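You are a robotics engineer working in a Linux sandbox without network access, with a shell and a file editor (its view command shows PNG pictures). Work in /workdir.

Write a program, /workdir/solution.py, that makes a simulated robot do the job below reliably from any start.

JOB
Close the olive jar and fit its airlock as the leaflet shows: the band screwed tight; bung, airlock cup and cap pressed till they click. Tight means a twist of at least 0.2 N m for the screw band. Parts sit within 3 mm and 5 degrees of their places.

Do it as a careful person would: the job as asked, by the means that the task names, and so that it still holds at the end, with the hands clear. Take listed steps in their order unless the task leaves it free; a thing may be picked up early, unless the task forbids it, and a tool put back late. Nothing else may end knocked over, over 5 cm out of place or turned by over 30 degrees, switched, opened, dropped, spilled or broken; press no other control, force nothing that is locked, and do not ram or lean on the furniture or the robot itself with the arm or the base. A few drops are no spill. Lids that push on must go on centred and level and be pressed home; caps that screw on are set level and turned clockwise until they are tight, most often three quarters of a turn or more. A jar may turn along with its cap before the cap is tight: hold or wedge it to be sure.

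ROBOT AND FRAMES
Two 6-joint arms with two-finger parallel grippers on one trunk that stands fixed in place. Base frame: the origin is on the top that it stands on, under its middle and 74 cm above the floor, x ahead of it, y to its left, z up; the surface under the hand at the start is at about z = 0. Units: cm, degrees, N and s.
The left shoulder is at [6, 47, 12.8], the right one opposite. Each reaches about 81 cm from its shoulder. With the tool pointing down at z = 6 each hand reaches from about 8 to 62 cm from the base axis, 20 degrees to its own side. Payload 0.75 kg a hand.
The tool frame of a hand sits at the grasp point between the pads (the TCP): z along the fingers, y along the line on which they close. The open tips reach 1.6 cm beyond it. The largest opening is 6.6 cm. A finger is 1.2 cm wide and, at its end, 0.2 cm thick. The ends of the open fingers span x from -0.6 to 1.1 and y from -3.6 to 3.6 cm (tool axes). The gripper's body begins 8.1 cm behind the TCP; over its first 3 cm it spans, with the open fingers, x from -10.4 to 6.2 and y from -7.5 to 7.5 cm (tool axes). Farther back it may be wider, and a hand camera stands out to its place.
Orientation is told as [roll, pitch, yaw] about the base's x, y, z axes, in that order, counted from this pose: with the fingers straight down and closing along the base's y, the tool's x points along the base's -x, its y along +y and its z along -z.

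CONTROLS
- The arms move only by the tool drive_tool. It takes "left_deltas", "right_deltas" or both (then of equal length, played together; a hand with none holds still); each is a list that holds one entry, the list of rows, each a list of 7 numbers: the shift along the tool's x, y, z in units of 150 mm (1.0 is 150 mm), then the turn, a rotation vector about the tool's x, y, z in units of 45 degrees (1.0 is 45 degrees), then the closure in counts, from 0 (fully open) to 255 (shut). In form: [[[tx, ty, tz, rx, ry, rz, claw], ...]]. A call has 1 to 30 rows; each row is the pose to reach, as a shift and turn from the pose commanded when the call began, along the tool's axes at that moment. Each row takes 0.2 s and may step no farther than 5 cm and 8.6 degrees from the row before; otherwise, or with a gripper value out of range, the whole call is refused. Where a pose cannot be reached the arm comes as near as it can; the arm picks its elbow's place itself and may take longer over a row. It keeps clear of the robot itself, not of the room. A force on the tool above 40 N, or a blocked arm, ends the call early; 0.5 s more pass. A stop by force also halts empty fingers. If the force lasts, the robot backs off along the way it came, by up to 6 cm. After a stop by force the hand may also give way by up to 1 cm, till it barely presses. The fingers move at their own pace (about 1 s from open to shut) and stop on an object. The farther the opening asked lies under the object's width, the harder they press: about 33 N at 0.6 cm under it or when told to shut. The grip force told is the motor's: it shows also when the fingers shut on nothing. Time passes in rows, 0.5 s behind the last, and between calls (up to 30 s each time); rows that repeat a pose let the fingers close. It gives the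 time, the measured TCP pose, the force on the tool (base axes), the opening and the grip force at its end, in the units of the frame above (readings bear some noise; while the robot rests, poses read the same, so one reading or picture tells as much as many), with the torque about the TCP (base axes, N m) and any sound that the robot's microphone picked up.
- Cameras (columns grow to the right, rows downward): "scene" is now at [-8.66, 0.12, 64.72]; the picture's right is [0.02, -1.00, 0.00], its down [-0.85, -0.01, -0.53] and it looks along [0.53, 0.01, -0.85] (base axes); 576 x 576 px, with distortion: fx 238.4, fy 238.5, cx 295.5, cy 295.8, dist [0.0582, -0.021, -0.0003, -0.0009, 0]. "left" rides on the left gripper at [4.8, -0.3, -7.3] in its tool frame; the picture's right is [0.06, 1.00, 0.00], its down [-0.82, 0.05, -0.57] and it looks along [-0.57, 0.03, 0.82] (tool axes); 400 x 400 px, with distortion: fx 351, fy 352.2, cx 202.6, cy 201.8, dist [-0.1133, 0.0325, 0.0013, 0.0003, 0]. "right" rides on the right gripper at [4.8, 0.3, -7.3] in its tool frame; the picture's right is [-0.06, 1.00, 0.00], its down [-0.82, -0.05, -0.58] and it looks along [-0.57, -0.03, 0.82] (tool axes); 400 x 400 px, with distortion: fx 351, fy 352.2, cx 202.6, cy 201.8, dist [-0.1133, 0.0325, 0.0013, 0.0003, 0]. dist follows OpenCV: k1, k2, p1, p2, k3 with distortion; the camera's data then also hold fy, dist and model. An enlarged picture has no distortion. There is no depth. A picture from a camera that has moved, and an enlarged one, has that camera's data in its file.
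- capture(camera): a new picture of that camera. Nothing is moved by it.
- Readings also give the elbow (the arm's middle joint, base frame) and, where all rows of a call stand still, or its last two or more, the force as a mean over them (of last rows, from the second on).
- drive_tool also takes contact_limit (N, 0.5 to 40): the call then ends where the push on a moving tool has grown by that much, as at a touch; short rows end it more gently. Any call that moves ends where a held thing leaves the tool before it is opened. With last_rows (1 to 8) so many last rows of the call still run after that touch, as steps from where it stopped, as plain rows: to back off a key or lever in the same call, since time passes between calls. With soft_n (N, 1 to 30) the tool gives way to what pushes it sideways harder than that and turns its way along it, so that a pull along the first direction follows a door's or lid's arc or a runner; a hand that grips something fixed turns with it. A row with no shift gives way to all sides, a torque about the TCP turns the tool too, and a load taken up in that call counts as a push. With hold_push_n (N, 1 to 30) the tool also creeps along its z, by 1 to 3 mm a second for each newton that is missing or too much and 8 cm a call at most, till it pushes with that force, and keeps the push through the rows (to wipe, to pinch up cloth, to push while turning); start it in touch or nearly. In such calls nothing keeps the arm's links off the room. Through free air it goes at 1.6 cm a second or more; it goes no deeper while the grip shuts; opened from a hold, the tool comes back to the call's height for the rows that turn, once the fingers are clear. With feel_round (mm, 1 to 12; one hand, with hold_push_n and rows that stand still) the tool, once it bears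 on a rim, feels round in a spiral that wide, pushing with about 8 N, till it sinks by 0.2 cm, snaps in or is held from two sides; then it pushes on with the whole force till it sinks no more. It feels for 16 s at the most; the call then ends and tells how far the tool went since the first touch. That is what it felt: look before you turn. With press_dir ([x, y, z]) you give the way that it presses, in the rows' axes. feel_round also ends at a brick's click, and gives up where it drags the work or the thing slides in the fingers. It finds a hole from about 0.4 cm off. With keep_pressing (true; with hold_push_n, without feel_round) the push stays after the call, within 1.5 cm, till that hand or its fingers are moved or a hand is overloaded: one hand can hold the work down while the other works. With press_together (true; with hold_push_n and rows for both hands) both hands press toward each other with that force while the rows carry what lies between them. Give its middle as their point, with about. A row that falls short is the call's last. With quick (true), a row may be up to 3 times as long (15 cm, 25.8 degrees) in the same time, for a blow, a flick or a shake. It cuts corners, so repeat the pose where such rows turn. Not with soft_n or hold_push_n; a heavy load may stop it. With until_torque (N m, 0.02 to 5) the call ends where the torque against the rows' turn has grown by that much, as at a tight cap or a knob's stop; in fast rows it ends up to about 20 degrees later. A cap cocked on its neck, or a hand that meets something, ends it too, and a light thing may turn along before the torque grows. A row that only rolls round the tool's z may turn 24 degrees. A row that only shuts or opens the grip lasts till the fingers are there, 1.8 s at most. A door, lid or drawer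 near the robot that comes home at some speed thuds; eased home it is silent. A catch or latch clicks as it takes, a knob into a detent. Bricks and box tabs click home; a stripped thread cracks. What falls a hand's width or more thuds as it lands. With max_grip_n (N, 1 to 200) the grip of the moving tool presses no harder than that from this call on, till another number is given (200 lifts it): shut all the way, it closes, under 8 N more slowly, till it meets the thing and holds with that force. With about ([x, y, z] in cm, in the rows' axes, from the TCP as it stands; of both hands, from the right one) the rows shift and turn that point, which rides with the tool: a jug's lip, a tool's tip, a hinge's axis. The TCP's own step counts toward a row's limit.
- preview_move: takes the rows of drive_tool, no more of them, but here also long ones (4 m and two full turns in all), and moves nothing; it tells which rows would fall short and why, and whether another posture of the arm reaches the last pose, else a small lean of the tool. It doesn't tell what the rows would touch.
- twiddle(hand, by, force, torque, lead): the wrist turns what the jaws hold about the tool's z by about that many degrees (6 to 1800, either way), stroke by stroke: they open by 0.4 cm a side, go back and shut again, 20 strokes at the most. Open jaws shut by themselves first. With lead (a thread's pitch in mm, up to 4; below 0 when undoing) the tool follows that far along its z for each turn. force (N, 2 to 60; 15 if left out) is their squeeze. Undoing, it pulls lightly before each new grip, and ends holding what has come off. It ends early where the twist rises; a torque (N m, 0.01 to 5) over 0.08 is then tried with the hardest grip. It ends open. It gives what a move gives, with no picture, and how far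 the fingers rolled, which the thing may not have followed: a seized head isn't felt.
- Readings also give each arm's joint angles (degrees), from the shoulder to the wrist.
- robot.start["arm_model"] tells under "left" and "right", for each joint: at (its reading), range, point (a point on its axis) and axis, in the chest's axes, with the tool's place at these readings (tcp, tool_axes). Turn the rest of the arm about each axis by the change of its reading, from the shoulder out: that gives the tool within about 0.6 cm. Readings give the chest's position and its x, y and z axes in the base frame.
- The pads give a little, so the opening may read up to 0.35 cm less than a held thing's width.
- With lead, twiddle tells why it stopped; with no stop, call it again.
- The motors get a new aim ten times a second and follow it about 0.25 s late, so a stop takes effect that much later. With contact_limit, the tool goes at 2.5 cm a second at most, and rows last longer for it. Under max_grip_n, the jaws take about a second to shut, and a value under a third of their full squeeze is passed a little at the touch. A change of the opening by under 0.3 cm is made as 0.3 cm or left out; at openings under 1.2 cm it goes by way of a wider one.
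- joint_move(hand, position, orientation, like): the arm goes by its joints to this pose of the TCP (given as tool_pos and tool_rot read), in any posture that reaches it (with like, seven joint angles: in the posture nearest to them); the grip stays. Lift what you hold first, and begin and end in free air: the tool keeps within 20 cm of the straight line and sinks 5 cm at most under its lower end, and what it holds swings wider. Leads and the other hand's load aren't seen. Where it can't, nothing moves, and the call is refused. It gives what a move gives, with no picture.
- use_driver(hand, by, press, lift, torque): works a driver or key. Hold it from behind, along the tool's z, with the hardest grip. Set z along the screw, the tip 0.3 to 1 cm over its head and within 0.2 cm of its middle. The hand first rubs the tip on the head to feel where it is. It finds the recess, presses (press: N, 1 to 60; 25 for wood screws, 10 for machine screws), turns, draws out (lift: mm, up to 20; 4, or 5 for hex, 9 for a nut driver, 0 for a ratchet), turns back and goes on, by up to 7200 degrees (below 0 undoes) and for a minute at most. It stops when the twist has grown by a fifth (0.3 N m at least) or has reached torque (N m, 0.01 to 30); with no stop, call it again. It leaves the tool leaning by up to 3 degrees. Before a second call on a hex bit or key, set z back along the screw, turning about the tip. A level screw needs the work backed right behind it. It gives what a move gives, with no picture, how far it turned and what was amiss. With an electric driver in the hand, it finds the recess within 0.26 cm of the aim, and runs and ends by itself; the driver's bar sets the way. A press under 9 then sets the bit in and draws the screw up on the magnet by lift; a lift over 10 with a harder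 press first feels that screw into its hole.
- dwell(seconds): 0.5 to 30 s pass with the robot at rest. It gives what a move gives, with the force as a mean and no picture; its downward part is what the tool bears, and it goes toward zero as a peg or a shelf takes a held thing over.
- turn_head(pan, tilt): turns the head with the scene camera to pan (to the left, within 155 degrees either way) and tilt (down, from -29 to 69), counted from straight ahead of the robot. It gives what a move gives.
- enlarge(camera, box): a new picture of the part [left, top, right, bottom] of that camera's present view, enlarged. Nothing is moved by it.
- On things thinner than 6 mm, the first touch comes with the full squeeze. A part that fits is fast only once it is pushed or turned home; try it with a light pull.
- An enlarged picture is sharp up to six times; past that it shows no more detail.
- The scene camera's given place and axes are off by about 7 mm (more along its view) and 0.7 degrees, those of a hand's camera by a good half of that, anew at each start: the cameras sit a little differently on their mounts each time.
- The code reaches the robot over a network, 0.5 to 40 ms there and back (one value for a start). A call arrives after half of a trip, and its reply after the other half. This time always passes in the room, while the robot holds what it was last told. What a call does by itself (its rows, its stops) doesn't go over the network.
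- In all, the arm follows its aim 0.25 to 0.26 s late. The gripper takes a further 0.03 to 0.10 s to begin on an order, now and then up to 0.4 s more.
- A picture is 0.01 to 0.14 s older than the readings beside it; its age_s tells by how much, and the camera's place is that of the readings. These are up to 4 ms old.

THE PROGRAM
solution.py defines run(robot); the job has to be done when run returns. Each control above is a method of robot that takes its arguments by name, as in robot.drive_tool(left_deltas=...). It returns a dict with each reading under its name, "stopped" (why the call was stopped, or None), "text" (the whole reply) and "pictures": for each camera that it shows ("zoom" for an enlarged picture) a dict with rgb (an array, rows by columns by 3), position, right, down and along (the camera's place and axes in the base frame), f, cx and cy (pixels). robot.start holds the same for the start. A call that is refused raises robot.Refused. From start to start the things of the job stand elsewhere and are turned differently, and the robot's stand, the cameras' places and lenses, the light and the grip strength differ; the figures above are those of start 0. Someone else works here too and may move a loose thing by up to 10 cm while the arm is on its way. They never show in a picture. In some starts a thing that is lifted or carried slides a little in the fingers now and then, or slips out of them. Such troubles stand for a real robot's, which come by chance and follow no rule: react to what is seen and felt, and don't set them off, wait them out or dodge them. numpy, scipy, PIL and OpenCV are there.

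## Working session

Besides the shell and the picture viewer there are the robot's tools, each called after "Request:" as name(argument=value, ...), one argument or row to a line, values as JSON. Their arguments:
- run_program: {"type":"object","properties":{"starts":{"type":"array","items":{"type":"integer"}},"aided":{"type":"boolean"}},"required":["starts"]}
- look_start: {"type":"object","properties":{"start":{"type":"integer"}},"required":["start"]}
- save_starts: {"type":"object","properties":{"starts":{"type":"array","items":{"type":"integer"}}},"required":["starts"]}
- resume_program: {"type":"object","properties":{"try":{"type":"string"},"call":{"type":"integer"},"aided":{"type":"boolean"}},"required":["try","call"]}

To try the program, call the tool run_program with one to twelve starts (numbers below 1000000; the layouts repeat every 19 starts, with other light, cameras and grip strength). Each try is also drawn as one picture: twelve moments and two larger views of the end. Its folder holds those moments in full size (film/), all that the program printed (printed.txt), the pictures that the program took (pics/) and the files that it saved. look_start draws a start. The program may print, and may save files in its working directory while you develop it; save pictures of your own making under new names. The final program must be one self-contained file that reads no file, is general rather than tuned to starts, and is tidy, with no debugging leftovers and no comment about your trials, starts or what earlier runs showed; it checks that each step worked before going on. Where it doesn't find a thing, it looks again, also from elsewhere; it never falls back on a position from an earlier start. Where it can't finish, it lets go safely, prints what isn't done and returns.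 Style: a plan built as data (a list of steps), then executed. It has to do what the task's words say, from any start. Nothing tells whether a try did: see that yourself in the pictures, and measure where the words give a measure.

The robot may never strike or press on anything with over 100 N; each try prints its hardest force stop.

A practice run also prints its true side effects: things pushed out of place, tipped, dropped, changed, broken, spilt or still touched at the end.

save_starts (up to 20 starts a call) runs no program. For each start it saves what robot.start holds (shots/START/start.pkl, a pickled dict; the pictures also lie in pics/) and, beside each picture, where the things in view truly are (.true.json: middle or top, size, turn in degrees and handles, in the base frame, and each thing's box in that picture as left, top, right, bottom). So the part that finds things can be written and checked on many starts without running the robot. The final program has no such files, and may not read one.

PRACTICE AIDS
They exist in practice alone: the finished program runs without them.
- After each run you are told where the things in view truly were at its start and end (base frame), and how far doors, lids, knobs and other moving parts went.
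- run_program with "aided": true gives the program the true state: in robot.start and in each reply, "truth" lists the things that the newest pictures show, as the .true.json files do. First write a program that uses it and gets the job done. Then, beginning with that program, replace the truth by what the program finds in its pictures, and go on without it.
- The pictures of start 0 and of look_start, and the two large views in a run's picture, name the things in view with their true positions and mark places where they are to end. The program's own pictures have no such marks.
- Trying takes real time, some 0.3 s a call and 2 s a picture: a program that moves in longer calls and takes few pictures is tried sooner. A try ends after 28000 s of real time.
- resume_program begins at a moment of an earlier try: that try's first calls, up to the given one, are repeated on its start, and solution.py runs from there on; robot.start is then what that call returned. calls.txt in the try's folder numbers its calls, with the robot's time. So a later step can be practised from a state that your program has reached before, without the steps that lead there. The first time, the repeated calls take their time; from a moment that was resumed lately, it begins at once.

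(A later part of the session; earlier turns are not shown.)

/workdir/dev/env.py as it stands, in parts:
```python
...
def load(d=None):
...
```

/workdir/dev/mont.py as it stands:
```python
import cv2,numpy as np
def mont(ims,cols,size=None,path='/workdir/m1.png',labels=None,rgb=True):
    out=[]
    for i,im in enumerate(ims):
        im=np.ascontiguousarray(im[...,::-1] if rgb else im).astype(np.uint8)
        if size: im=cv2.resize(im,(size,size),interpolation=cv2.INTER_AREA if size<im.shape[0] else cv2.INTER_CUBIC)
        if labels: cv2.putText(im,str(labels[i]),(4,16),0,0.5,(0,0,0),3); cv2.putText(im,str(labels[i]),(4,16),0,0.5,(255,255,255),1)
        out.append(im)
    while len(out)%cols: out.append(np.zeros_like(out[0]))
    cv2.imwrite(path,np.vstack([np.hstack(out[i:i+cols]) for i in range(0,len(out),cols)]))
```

```bash
cd /workdir/dev; cat > t25.py <<'E'
from env import *
ims=[];lab=[];D=[]
for d in sorted(glob.glob('/workdir/runs/038_*')):
    for i,s in enumerate(load(d)):
        if s['tag']=='look':
            D.append((d[-2:],s)); ims.append(s['view'].rgb); lab.append(f"{d.split('start')[1]}:{i} {s['name']} {s['truth']['tilt']} t{s['tilt']}")
print(len(ims)); mont(ims,8,200,labels=lab)
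E
python3 t25.py; tail -30 ../runs/038_start18/log.txt | cut -c1-200 | head -12
```

```text
66
[41 104]   fit#22 bung moved [-1.27 -0.72 -0.6 ] turn [-1.49  4.14  0.4 ] at [ 13.83 -23.79   3.2 ] sup 0.54 fill 0.88 
[41 104]   fit#23 bung moved [-0.1  -0.09 -0.02] turn [-0.34  0.38  0.1 ] at [ 12.78 -24.36   3.89] sup 0.49 fill 0.70 
[43 119] TUMBLE bung 116.57609422118489 [ 15.76 -12.48  10.7 ]
[44 120] TEXT heard: thud
[47 123] TEXT right hand out of reach, approached as far as the arm can: row 2 (row 2: the arm can't take that pose from this posture; short by 0.9 cm and 6.0 degrees)
[47 123] TROUBLE the right arm does not reach its goal
[50 126] TEXT right hand out of reach, approached as far as the arm can: row 1 (row 1: the arm can't take that pose from this posture; short by 1.2 cm and 4.0 degrees)
[50 126] TROUBLE the right arm does not reach its goal
[50 126] Traceback (most recent call last):
  File "solution.py", line 1863, in run
    try: f(resumed(robot))
         ~^^^^^^^^^^^^^^^^
```

View /workdir/m1.png

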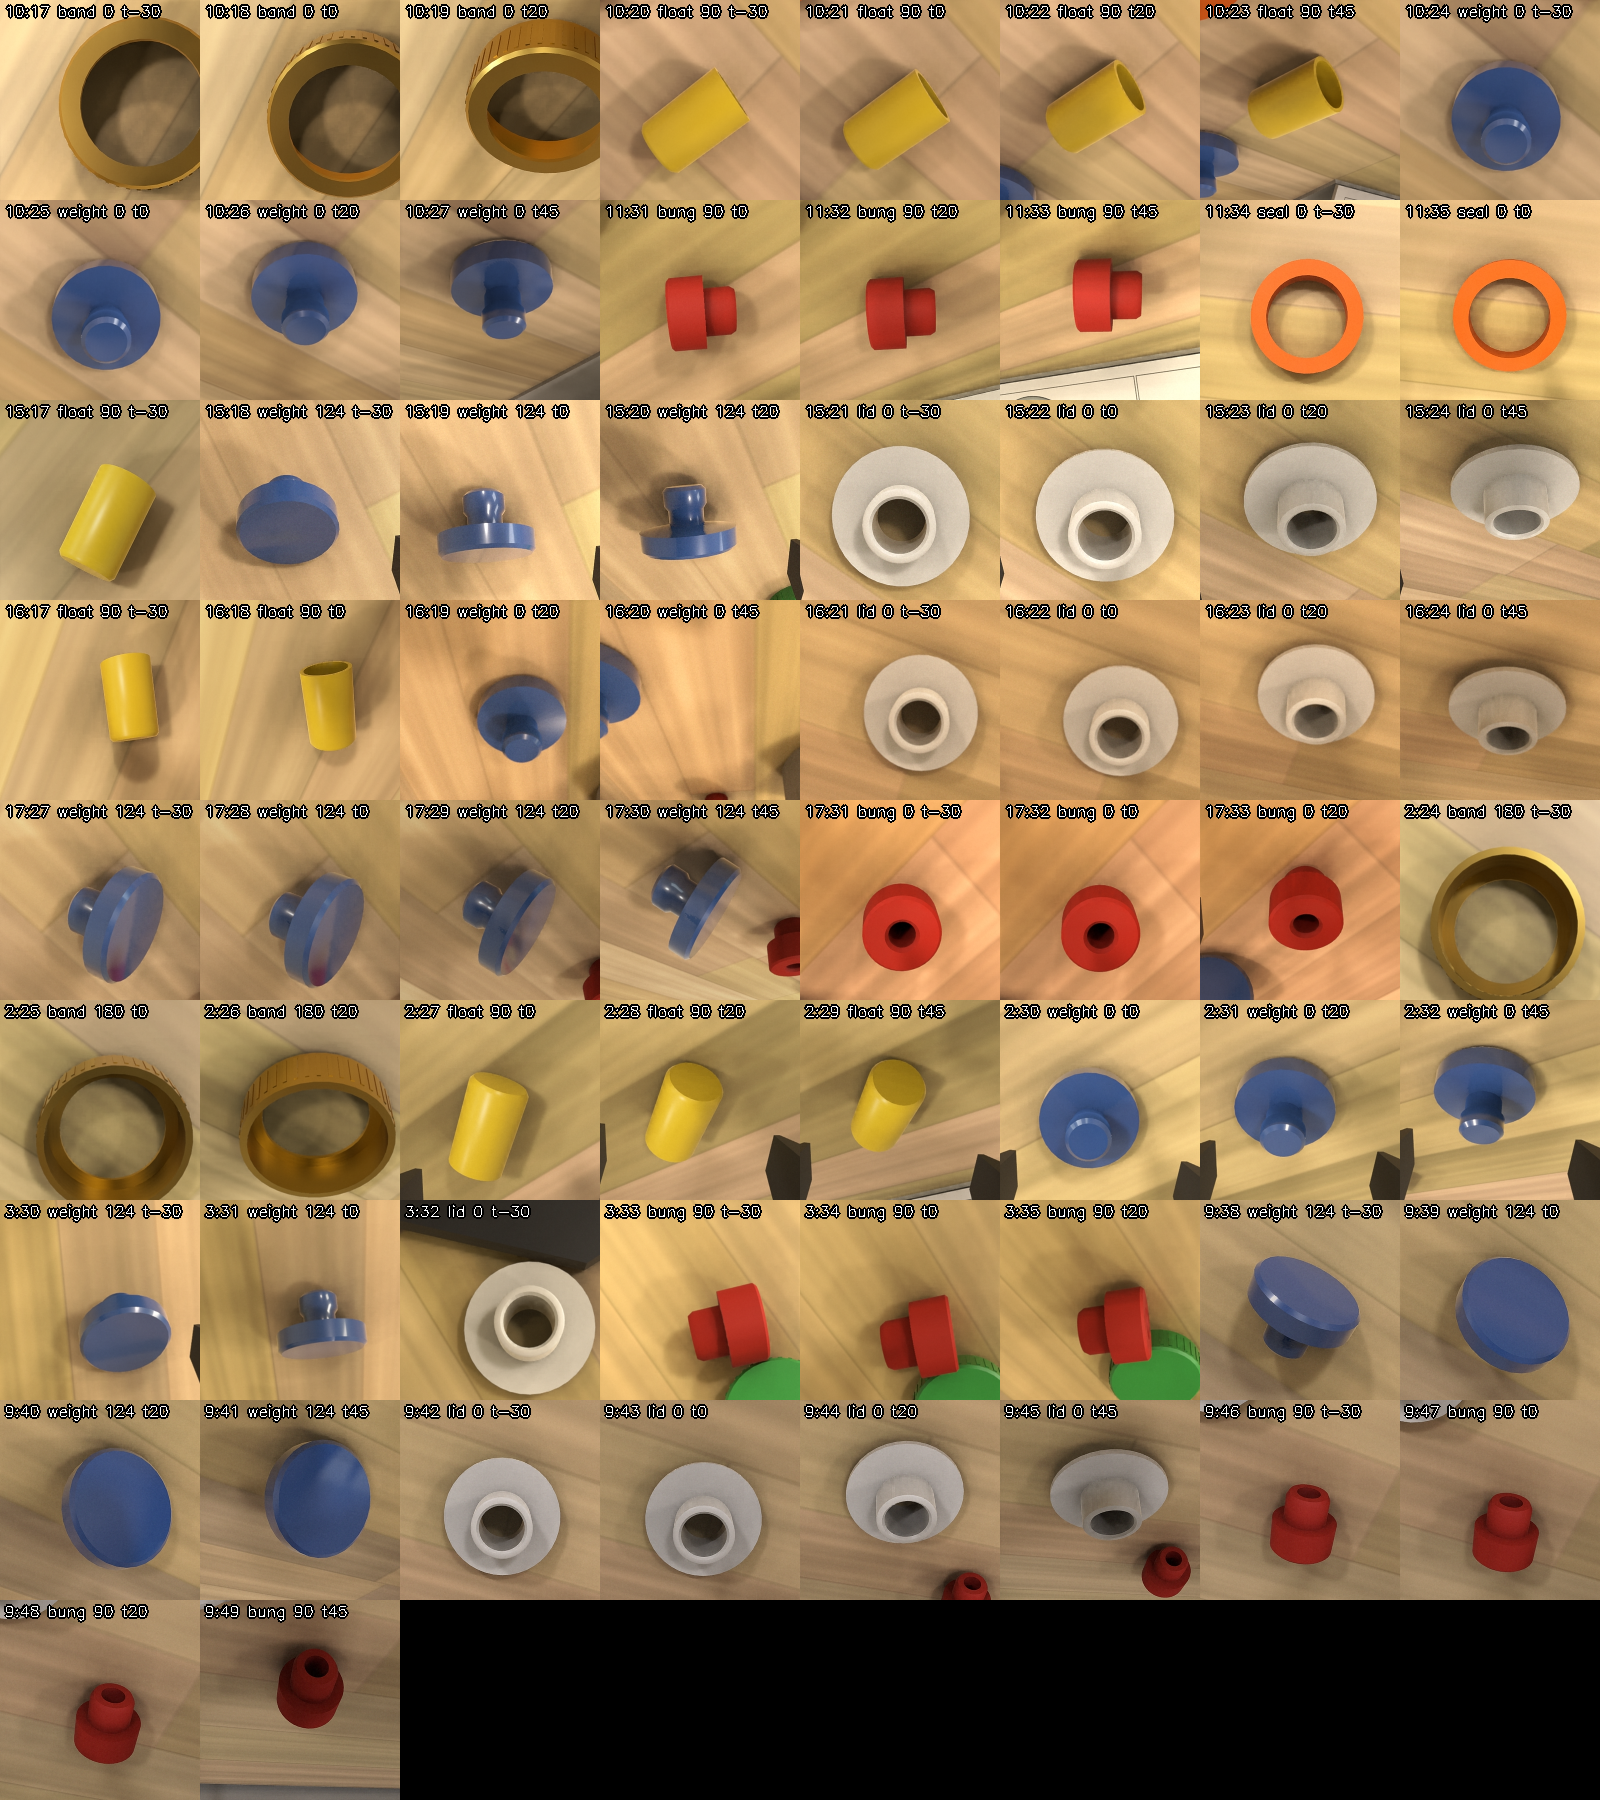

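```bash
cd /workdir && wc -l src/*.py && cat src/a_head.py src/b_parts.py src/c_vision.py
```

```text
   72 src/a_head.py
   48 src/b_parts.py
  413 src/c_vision.py
  124 src/d_chart.py
  359 src/e_arm.py
   97 src/f_room.py
   76 src/g_plan.py
  563 src/h_job.py
 1752 total
"""Close the olive jar and fit its airlock, in the order of the leaflet.

Every part is a surface of revolution.  Its pose is found by fitting the edges of its model to a
picture.  The hand's camera sees the held part and its seat at once, so the errors of the arm's
readings drop out of the alignment.  Units: cm, degrees, N.
"""
from copy import copy
from dataclasses import dataclass, field, replace
from functools import partial
from itertools import chain, product

import cv2
import numpy as np
from scipy.ndimage import map_coordinates
from scipy.spatial.transform import Rotation

UP = np.array([0.0, 0.0, 1.0])


# ---------------------------------------------------------------- geometry

def unit(v):
    v = np.asarray(v, float)
    return v / np.maximum(np.linalg.norm(v, axis=-1, keepdims=True), 1e-12)


def turn(vector):
    """Rotation matrix of a rotation vector in degrees."""
    return Rotation.from_rotvec(np.radians(vector)).as_matrix()


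def turn_vector(matrix):
    return np.degrees(Rotation.from_matrix(matrix).as_rotvec())


def angle(a, b):
    return float(np.degrees(np.arctan2(np.linalg.norm(np.cross(a, b)), np.dot(a, b))))


def swing(a, b):
    """Smallest rotation vector that takes direction a to direction b."""
    return unit(np.cross(a, b)) * angle(a, b)


def heading(degrees):
    return np.array([np.cos(np.radians(degrees)), np.sin(np.radians(degrees)), 0.0])


def slanted(slant, azimuth):
    """The direction so many degrees from upright, towards an azimuth."""
    return np.cos(np.radians(slant)) * UP + np.sin(np.radians(slant)) * heading(azimuth)


def bearing(v):
    return float(np.degrees(np.arctan2(v[1], v[0])))


def flat(v):
    return np.asarray(v, float) * (1, 1, 0)


def sideways(v):
    return float(np.hypot(v[0], v[1]))


def spread(points, reach):
    return np.vstack([points + step for step in np.vstack([np.eye(3), -np.eye(3)]) * reach])


def ramp(x, low, high):
    return np.clip((x - low) / (high - low), 0.0, 1.0)

# ---------------------------------------------------------------- the parts

@dataclass(frozen=True)
class Shape:
    """A part as it looks."""
    profile: tuple              # closed and counter-clockwise, as (radius, height)
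    tint: tuple                 # logs against the table: red over green, blue over green, least brightness
    rests: tuple = (0,)         # slants of its axis with which it can rest on a level top, the usual one first
    ovals: tuple = (0.0,)       # shares of its width by which it may give in a grip

    @property
    def radius(self):
        return max(r for r, _ in self.profile)

    @property
    def height(self):
        return max(z for _, z in self.profile)

    def foot_height(self, slant):
        """How high its foot is when it touches a level top at that slant."""
        return max(r * np.sin(np.radians(slant)) - z * np.cos(np.radians(slant)) for r, z in self.profile)


SHAPES = {
    "glass": Shape(((0, 0), (5.3, 0), (5.75, 0.5), (5.75, 11.3), (4.9, 12.9), (2.6, 14.2), (2.6, 16.5), (0, 16.5)),
                   (-0.13, 0.1, -1.6)),
    "jar": Shape(((2.27, 16.49), (2.6, 16.49), (2.6, 16.5), (2.27, 16.5)), (-0.13, 0.33, -0.35)),
    "weight": Shape(((0, 0), (1.95, 0), (2.1, 0.15), (2.1, 0.9), (0.7, 0.9), (0.7, 1.7), (0.9, 1.86), (0.9, 2.5),
                     (0.75, 2.65), (0, 2.65)),
                    (-0.42, 0.76, -1.6), (0, 127, 180)),
    "seal": Shape(((1.88, 0), (2.08, 0), (2.18, 0.1), (2.18, 0.6), (2.6, 0.6), (2.6, 0.8), (1.88, 0.8)),
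                  (0.55, -0.55, -1.6), (0, 180)),
    "lid": Shape(((0.95, 0), (1.7, 0), (1.82, 0.12), (1.82, 0.6), (2.6, 0.6), (2.6, 0.78), (1.29, 0.78), (1.29, 2.2),
                  (1.05, 2.2), (0.95, 2.1)),
                 (-0.13, 0.28, -1.6), (0, 133, 180)),
    "band": Shape(((2.72, 0), (3.0, 0), (3.0, 1.68), (2.88, 1.8), (2.2, 1.8), (2.2, 1.61), (2.72, 1.61)),
                  (0.18, -0.8, -1.6), (0, 90, 180)),
    "bung": Shape(((0.48, 0), (0.8, 0), (0.92, 0.2), (0.92, 1.2), (1.4, 1.2), (1.4, 2.5), (1.3, 2.6), (0.615, 2.6),
                   (0.48, 2.465)),
                  (1.05, 0.0, -1.6), (0, 64, 90, 180), (0.0, 0.07, 0.14, 0.2)),
    "cup": Shape(((0, 0), (0.32, 0), (0.44, 0.12), (0.44, 1.8), (1.72, 1.8), (1.8, 1.88), (1.8, 7.02), (1.67, 7.02),
                  (1.61, 6.96), (1.61, 2.0), (0, 2.0)),
                 (-0.21, 0.35, -1.6), (90, 180)),
    "float": Shape(((0.945, 0), (1.1, 0), (1.1, 3.27), (0.97, 3.4), (0, 3.4), (0, 3.2), (0.945, 3.2)),
                   (0.01, -0.98, -1.6), (0, 90, 180)),
    "cap": Shape(((1.85, 0), (2.09, 0), (2.09, 1.13), (2.02, 1.2), (0, 1.2), (0, 1.0), (1.85, 1.0)),
                 (-0.98, -0.45, -1.6), (0, 90, 180)),
}

# ---------------------------------------------------------------- vision

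class View:
    """A picture with its camera; white is the table's log colour as this camera sees it."""

    def __init__(self, picture, white=(0.18, -0.38, 5.4)):
        self.rgb = np.asarray(picture["rgb"])
        self.eye = np.array(picture["position"], float)
        u, _, v = np.linalg.svd(np.column_stack([picture[k] for k in ("right", "down", "along")]))
        self.axes = u @ v
        self.focal = np.array([picture["f"], picture.get("fy", picture["f"])], float)
        self.centre = np.array([picture["cx"], picture["cy"]], float)
        self.lens = np.array(picture.get("dist", np.zeros(5)), float)
        self.size = np.array(self.rgb.shape[1::-1])
        self.white = np.array(white)
        self.fingers = []

    def project(self, points):
        local = (np.asarray(points, float) - self.eye) @ self.axes
        xy = local[..., :2] / np.maximum(local[..., 2:], 0.1)
        x, y = xy[..., 0], xy[..., 1]
        k1, k2, p1, p2, _ = self.lens
        r2 = np.minimum(x * x + y * y, 3.0)
        gain = 1 + k1 * r2 + k2 * r2 * r2
        bent = np.stack([x * gain + 2 * p1 * x * y + p2 * (r2 + 2 * x * x),
                         y * gain + 2 * p2 * x * y + p1 * (r2 + 2 * y * y)], -1)
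        return bent * self.focal + self.centre

    def rays(self, pixels):
        xy = (np.asarray(pixels, float).reshape(-1, 1, 2) - self.centre) / self.focal
        xy = cv2.undistortPoints(xy, np.eye(3), self.lens).reshape(-1, 2)
        return unit(np.column_stack([xy, np.ones(len(xy))]) @ self.axes.T)

    def on_level(self, pixels, height):
        rays = self.rays(pixels)
        return self.eye + rays * ((height - self.eye[2]) / np.minimum(rays[:, 2:], -1e-3))

    def scale(self, point):
        """Pixels to the cm at a point."""
        return self.focal[0] / max((point - self.eye) @ self.axes[:, 2], 0.1)

    def inside(self, pixels, margin=0.0):
        return np.all((pixels >= margin) & (pixels <= self.size - 1 - margin), axis=-1)

    def around(self, points):
        """The piece of the view that holds the points."""
        pixels = np.clip(self.project(points), 0, self.size - 1).astype(int)
        low, high = np.maximum(pixels.min(0) - 8, 0), pixels.max(0) + 8
        piece = copy(self)
        piece.rgb, piece.centre = self.rgb[low[1]:high[1], low[0]:high[0]], self.centre - low
        piece.size = np.array(piece.rgb.shape[1::-1])
        piece.fingers = [(*plane, outline - np.float32(low)) for *plane, outline in self.fingers]
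        return piece

    def logs(self, blur):
        return np.log(cv2.GaussianBlur(self.rgb.astype(np.float32), (0, 0), blur) + 6.0)

    def likeness(self, logs, tint):
        """How much each pixel looks like a tint (None: like the black fingers), from 0 to 1."""
        if tint is None:
            return 1.0 - ramp(logs.max(-1), 4.45, 5.0)
        chroma = logs[..., ::2] - logs[..., 1:2] - self.white[:2]
        strength, way = np.hypot(*tint[:2]), unit(tint[:2])
        along, across = chroma @ way / strength, chroma @ (way[1], -way[0])
        width = 0.06 + 0.2 * strength * np.maximum(along, 1.0)
        return (ramp(along, 0.25, 0.6) * (1 - ramp(along, 2.0, 2.6)) * np.exp(-(across / width) ** 4 / 2)
                * ramp(logs.max(-1) - self.white[2], tint[2] - 0.4, tint[2]))

    def behind_fingers(self, points):
        hidden = np.zeros(len(points), bool)
        for normal, offset, outline in self.fingers:
            pixels = self.project(points)
            covered = [cv2.pointPolygonTest(outline, (float(u), float(v)), True) > -4 for u, v in pixels]
            hidden |= np.array(covered, bool) & (points @ normal > offset)
        return hidden


@dataclass
class Edges:
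    """Samples along a model's visible edges; side tells on which side of the picture's normal a tint lies."""
    points: np.ndarray
    tangents: np.ndarray
    tints: list
    side: np.ndarray

    def keep(self, mask):
        return Edges(self.points[mask], self.tangents[mask], self.tints, self.side[:, mask])

    def in_picture(self, view):
        pixels = view.project(self.points)
        along = unit(view.project(self.points + 0.01 * self.tangents) - pixels)
        return pixels, np.column_stack([along[:, 1], -along[:, 0]])


@dataclass
class Body:
    """Parts stacked on one axis, as (name, height of its foot), and where they stand."""
    parts: tuple
    pos: np.ndarray
    axis: np.ndarray = field(default_factory=UP.copy)
    support: float = 0.0
    squash: np.ndarray = field(default_factory=np.eye(3).copy)

    def at(self, height):
        return self.pos + height * self.axis

    @property
    def span(self):
        heights = [z + foot for name, foot in self.parts for _, z in SHAPES[name].profile]
        return min(heights), max(heights)

    @property
    def middle(self):
        return self.at(np.mean(self.span))

    @property
    def radius(self):
        return max(SHAPES[name].radius for name, _ in self.parts)

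    @property
    def slant(self):
        return angle(UP, self.axis)

    @property
    def name(self):
        return self.parts[-1][0]

    @property
    def upset(self):
        """Whether it lies otherwise than usual."""
        return abs(self.slant - SHAPES[self.parts[0][0]].rests[0]) > 20.0

    @property
    def loose(self):
        """Whether it is down on the table rather than on the jar."""
        return self.pos[2] < 8.0

    def frame(self):
        return turn(swing(UP, self.axis)) if self.axis[2] > -0.999 else np.diag([1.0, -1.0, -1.0])

    def moved(self, shift=0.0, rotation=np.eye(3), about=None):
        about = self.middle if about is None else about
        return replace(self, pos=about + rotation @ (self.pos - about) + shift, axis=rotation @ self.axis,
                       squash=rotation @ self.squash @ rotation.T)

    def moved_to(self, spot):
        return self.moved(flat(spot - self.middle))

    def hull(self):
        ring = np.array([heading(a) for a in range(0, 360, 30)]) @ self.frame().T * self.radius
        return np.vstack([ring + self.at(z) for z in self.span])

    def faces(self):
        """Rows of r, z, dr, dz and the part's number, one for each cone or ring of the surface."""
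        rows = []
        for number, (name, foot) in enumerate(self.parts):
            corners = np.array(SHAPES[name].profile, float) + (0, foot)
            steps = np.roll(corners, -1, 0) - corners
            rows += [(*c, *s, number) for c, s in zip(corners, steps) if c[0] + abs(s[0]) > 0]
        return np.array(rows)

    def cast(self, eye, rays):
        """Distance to the first hit of each ray, and the number of the part hit (-1: none)."""
        inverse = np.linalg.inv(self.squash @ self.frame())
        o, d = inverse @ (eye - self.pos), rays @ inverse.T
        r, z, dr, dz, number = self.faces().T
        dx, dy, dh = d[:, :1], d[:, 1:2], d[:, 2:]
        level = np.abs(dz) < 1e-6
        slope = dr / np.where(level, 1.0, dz)
        r0, r1 = r + slope * (o[2] - z), slope * dh
        a, b, c = dx * dx + dy * dy - r1 * r1, o[0] * dx + o[1] * dy - r0 * r1, o[0] ** 2 + o[1] ** 2 - r0 * r0
        with np.errstate(all="ignore"):
            root = np.sqrt(b * b - a * c)
            t = np.where(level, (z - o[2]) / dh, np.array([(-b - root) / a, (-b + root) / a]))
            share = np.where(level, (np.hypot(o[0] + t * dx, o[1] + t * dy) - r) / dr, (o[2] + t * dh - z) / dz)
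            t = np.where((share >= 0) & (share <= 1) & (t > 0), t, np.inf).min(0)
        nearest = t.min(1)
        return nearest, np.where(np.isfinite(nearest), number[t.argmin(1)], -1)

    def edges(self, view, others=(), margin=3):
        """Creases and contours that the view shows."""
        frame, scale = self.squash @ self.frame(), view.scale(self.middle)
        eye = np.linalg.solve(frame, view.eye - self.pos)
        pitch = max(0.05 * self.radius, 1.5 / scale)
        points, tangents = [], []
        faces = self.faces()
        for r, z, dr, dz, _ in faces:
            if r > 0:
                a = np.linspace(0, 2 * np.pi, int(2 * np.pi * r / pitch) + 6, endpoint=False)
                points.append(np.column_stack([r * np.cos(a), r * np.sin(a), np.full(len(a), z)]))
                tangents.append(np.column_stack([-np.sin(a), np.cos(a), 0 * a]))
            cosine = (r + dr / dz * (eye[2] - z)) / max(np.hypot(*eye[:2]), 1e-6) if abs(dz) > 1e-6 else 2.0
            count = int(np.hypot(dr, dz) / pitch)
            if abs(cosine) < 1 and count:
                share = (np.arange(count)[:, None] + 0.5) / count
                for sign in (1, -1):
                    out = heading(bearing(eye) + sign * np.degrees(np.arccos(cosine)))
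                    points.append((r + share * dr) * out + (z + share * dz) * UP)
                    tangents.append(np.tile(unit(dr * out + dz * UP), (count, 1)))
        points, tangents = np.vstack(points) @ frame.T + self.pos, np.vstack(tangents) @ frame.T
        distance = np.linalg.norm(points - view.eye, axis=1)
        across = unit(np.cross(tangents, points - view.eye)) * 0.004
        seen = np.maximum(*(self.cast(view.eye, unit(points + s * across - view.eye))[0] for s in (1, -1)))
        keep = (seen > distance - 0.05) & view.inside(view.project(points), margin)
        points, tangents, across, distance = points[keep], tangents[keep], across[keep] * 15, distance[keep]
        keep = ~view.behind_fingers(points)
        for other in others:
            for s in (1, -1):
                keep &= other.cast(view.eye, unit(points + s * across - view.eye))[0] > distance
        edges = Edges(points[keep], tangents[keep], [SHAPES[name].tint for name, _ in self.parts],
                      np.zeros((len(self.parts), keep.sum())))
        if keep.any():
            pixels, normals = edges.in_picture(view)
            for s in (1, -1):
                hit = self.cast(view.eye, view.rays(pixels + s * normals * 0.05 * scale))[1]
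                edges.side += s * (hit == np.arange(len(self.parts))[:, None])
        return edges


@dataclass
class Fingers:
    """The outline of the two open finger ends, as a model to be fitted like a body."""
    pos: np.ndarray
    axes: np.ndarray
    opening: float
    support: float = 0.0
    radius: float = 1.5

    @property
    def middle(self):
        return self.pos + FINGER_TIP * self.axes[:, 2]

    def moved(self, shift=0.0, rotation=np.eye(3)):
        return replace(self, pos=self.middle + rotation @ (self.pos - self.middle) + shift, axes=rotation @ self.axes)

    def corner(self, side, x, outer, back):
        """A point on a finger's long edge, so far back from the tip."""
        y = self.opening / 2 + outer * (0.2 + 0.27 * back)
        return self.pos + self.axes @ (x * (0.5 + 0.21 * back), side * y, FINGER_TIP - back)

    def edges(self, view, others=(), margin=3):
        points, tangents = [], []
        for side in (1, -1):
            outline = [self.corner(side, *c) for c in ((1, 1, 2), (1, 1, 0), (1, 0, 0), (-1, 0, 0), (-1, 0, 2.5))]
            for a, b in zip(outline, outline[1:]):
                count = int(np.linalg.norm(b - a) / 0.06)
                points.append(a + (b - a) * (np.arange(count)[:, None] + 0.5) / count)
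                tangents.append(np.tile(side * unit(b - a), (count, 1)))
        edges = Edges(np.vstack(points), np.vstack(tangents), [None], np.ones((1, sum(map(len, points)))))
        return edges.keep(view.inside(view.project(edges.points), margin))

    def shadows(self, view):
        """For each finger: the half space behind its inner face, and its outline in the view."""
        result = []
        for side in (1, -1):
            corners = [self.corner(side, x, outer, back) for x in (1, -1) for outer in (0, 1) for back in (0, 5)]
            normal = side * self.axes[:, 1]
            outline = cv2.convexHull(view.project(np.array(corners)).astype(np.float32))
            result.append((normal, self.pos @ normal + self.opening / 2 - 0.1, outline))
        return result


FINGER_TIP = 1.6


def search(view, model, reach, rise, others=()):
    """Slide the model by up to reach, and about rise in height, to where tints and edges agree best."""
    scale = view.scale(model.middle)
    edges = model.edges(view, margin=-reach * scale)
    if len(edges.points) < 10:
        return model
    shrink = min(1.0, 22.0 / (scale * min(model.radius, 2.0)))
    logs = cv2.resize(view.logs(0.5 / shrink), None, fx=shrink, fy=shrink, interpolation=cv2.INTER_LINEAR)
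    free = np.ones(logs.shape[:2], np.uint8)
    for other in others:
        rays = view.rays((np.argwhere(free < 2)[:, ::-1] + 0.5) / shrink - 0.5)
        free &= (other.cast(view.eye, rays)[1] < 0).reshape(free.shape)
    free = cv2.erode(free, np.ones((5, 5), np.uint8), borderValue=0)
    span = int(reach * scale * shrink) + 2
    pad = 2 * span + 2

    def window(image, pixel):
        u, v = np.clip(np.round(pixel).astype(int) + pad - span, 0, np.array(image.shape[::-1]) - 2 * span - 1)
        return image[v:v + 2 * span + 1, u:u + 2 * span + 1]

    gx, gy = (cv2.Sobel(logs, cv2.CV_32F, *order, scale=1.0) for order in ((1, 0), (0, 1)))
    slopes = [np.pad(free * (np.tanh(np.linalg.norm(gx * np.cos(a) + gy * np.sin(a), axis=2))
                             - 0.7 * np.tanh(np.linalg.norm(gy * np.cos(a) - gx * np.sin(a), axis=2))), pad)
              for a in np.arange(8) * np.pi / 8]
    tints = [np.pad(view.likeness(logs, tint), pad) for tint in edges.tints]
    free = np.pad(free, pad)
    ray = model.middle - view.eye
    down, right = np.mgrid[-span:span + 1, -span:span + 1] / (scale * shrink)
    depth = np.hypot(rise, 0.7 * reach)
    best, found = -np.inf, model
    count = int(depth / np.linalg.norm(ray) / 0.03) + 1
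    for farther in np.linspace(-depth, depth, 2 * count + 1):
        pixels, normals = replace(edges, points=edges.points + farther * unit(ray)).in_picture(view)
        pixels = (pixels + 0.5) * shrink - 0.5
        way = np.round(np.arctan2(normals[:, 1], normals[:, 0]) / np.pi * 8).astype(int) % 8
        score, seen = np.zeros((2, *down.shape))
        for i, pixel in enumerate(pixels):
            score += 0.6 * window(slopes[way[i]], pixel)
            seen += window(free, pixel)
            for tint, side in zip(tints, edges.side[:, i]):
                if side:
                    step = 1.5 * side * normals[i]
                    score += (window(tint, pixel + step) - window(tint, pixel - step)) * window(free, pixel)
        higher = right * view.axes[2, 0] + down * view.axes[2, 1] + farther * unit(ray)[2]
        score /= 0.75 * seen + 0.25 * len(pixels)
        score -= 0.04 * ((right ** 2 + down ** 2) / reach ** 2 + (farther / depth) ** 2 + (higher / rise) ** 2)
        v, u = np.unravel_index(score.argmax(), score.shape)
        if score[v, u] > best:
            best = score[v, u]
            pixel = view.project(model.middle) + np.array([u - span, v - span]) / shrink
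            found = model.moved(view.eye + view.rays(pixel)[0] * (np.linalg.norm(ray) + farther) - model.middle)
    return found


def nearest_edges(view, logs, edges, width):
    """For each sample: the offset along its normal to the best edge, and how far to trust it."""
    pixels, normals = edges.in_picture(view)
    steps = np.arange(-2 * width - 2.5, 2 * width + 2.6, 0.5)
    grid = pixels[:, None] + steps[:, None] * normals[:, None]
    strip = np.stack([map_coordinates(logs[..., c], (grid[..., 1], grid[..., 0]), order=1, mode="nearest")
                      for c in range(3)], -1)
    contrast = np.linalg.norm(strip[:, 4:] - strip[:, :-4], axis=2)
    slope = np.linalg.norm(np.exp(strip[:, 4:]) - np.exp(strip[:, :-4]), axis=2)
    strength = contrast / (contrast + 0.15)
    for tint, side in zip(edges.tints, edges.side):
        like = view.likeness(strip, tint)
        like = np.pad(like, ((0, 0), (4, 4)), mode="edge")
        strength += 0.7 * np.maximum(side[:, None] * (like[:, 12:] - like[:, :-12]), 0) * ramp(contrast, 0.03, 0.1)
    peak = np.zeros_like(slope, bool)
    peak[:, 1:-1] = (slope[:, 1:-1] >= slope[:, :-2]) & (slope[:, 1:-1] > slope[:, 2:])
    steps = steps[2:-2]
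    merit = peak * strength * np.exp(-0.5 * (steps / width) ** 2)
    rows, best = np.arange(len(pixels)), np.clip(merit.argmax(1), 1, len(steps) - 2)
    before, here, after = (slope[rows, best + k] for k in (-1, 0, 1))
    offset = steps[best] + np.clip(0.25 * (before - after) / np.minimum(before - 2 * here + after, -1e-9), -0.5, 0.5)
    return offset, np.minimum(strength[rows, best], 1.0) * peak[rows, best] * ramp(contrast[rows, best], 0.03, 0.08)


def refine(view, model, lean, others=(), within=1.0):
    """Fit the model to the picture's edges: its place within about so many cm, its axis within about lean degrees."""
    fine = np.clip(view.scale(model.middle) / 45.0, 0.7, 1.6)
    coarse = max(view.scale(model.middle) * min(model.radius, 2.0) / 14.0, 1.5 * fine)
    prior = np.diag(np.r_[np.ones(3) * within, [lean] * 3] ** -2.0)
    total, logs = np.zeros(6), view.logs(0.8 * fine)
    for width in np.r_[np.geomspace(coarse, 1.2 * fine, 7), [1.2 * fine] * 2]:
        edges = model.edges(view, others)
        if len(edges.points) < 10:
            return replace(model, support=0.0)
        offset, trust = nearest_edges(view, logs, edges, width)
        pixels, normals = edges.in_picture(view)
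        pull = np.column_stack([((view.project(edges.points + 0.01 * e) - pixels) * normals).sum(1) / 0.01
                                for e in np.eye(3)])
        jacobian = np.column_stack([pull, np.radians(np.cross(edges.points - model.middle, pull))])
        step = np.zeros(6)
        for _ in range(5):
            weight = trust / (1 + ((offset - jacobian @ step) / (0.6 * width)) ** 2) / (2 * fine) ** 2
            step = np.linalg.solve(jacobian.T * weight @ jacobian + prior, jacobian.T * weight @ offset - prior @ total)
        total += step
        model = model.moved(step[:3], turn(step[3:]))
    outline = np.abs(edges.side).max(0) > 0
    hits = ramp(trust, 0.2, 0.6) * (np.abs(offset) < 1.5 * fine)
    whole = np.abs(model.edges(view, margin=-1000).side).max(0).sum()
    return replace(model, support=float(hits[outline].sum() / max(outline.sum(), 0.25 * whole, 1)))


def fit(view, model, reach, rise, lean, others=()):
    guesses = (model, search(view, model, reach, rise, others))
    return max((refine(view, guess, lean, others, min(reach / 2, 1.0)) for guess in guesses), key=lambda m: m.support)


def best_fit(view, guesses, reach, lean, others=()):
    """The first guess's fit if it is a good one, else the best of them all."""
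    best = fit(view, guesses[0], reach, 0.7 * reach, 3.0, others)
    most = best.support + 0.08
    for guess in guesses:
        if most > 0.88:
            break
        body = fit(view, guess, 1.5, 1.0, lean, others)
        if body.support > most and fill(view, body, others) > 0.5:
            best, most = body, body.support
    return best


def fill(view, body, others=()):
    """How much of the top part's visible face has its tint."""
    corners = np.clip(view.project(body.hull()), 0, view.size - 1)
    pixels = np.stack(np.meshgrid(*np.linspace(corners.min(0), corners.max(0), 40).T), -1).reshape(-1, 2)
    rays = view.rays(pixels)
    distance, number = body.cast(view.eye, rays)
    seen = number == len(body.parts) - 1
    for other in others:
        seen &= other.cast(view.eye, rays)[0] > distance
    seen[seen] = ~view.behind_fingers(view.eye + rays[seen] * distance[seen, None])
    u, v = np.round(pixels[seen]).astype(int).T
    return float(view.likeness(view.logs(1.5)[v, u], SHAPES[body.name].tint).sum() / max(seen.sum(), 10))


def table_white(view):
    """Log colour of the wooden top, which fills most of the bright part of the view."""
    logs = view.logs(1.5)[::4, ::4].reshape(-1, 3)
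    grid = np.stack(np.meshgrid(*(np.arange(0, n, 4) for n in view.size)), -1).reshape(-1, 2)
    spots = view.on_level(grid, 0.0)
    top = (spots[:, 0] > 0) & (spots[:, 0] < 55) & (np.abs(spots[:, 1]) < 50) & (logs[:, 0] > 4.6)
    colour = np.column_stack([logs[:, ::2] - logs[:, 1:2], logs[:, 0]])
    top &= colour[:, 1] < -0.2
    return np.median(colour[top], axis=0) if top.sum() > 200 else view.white
```

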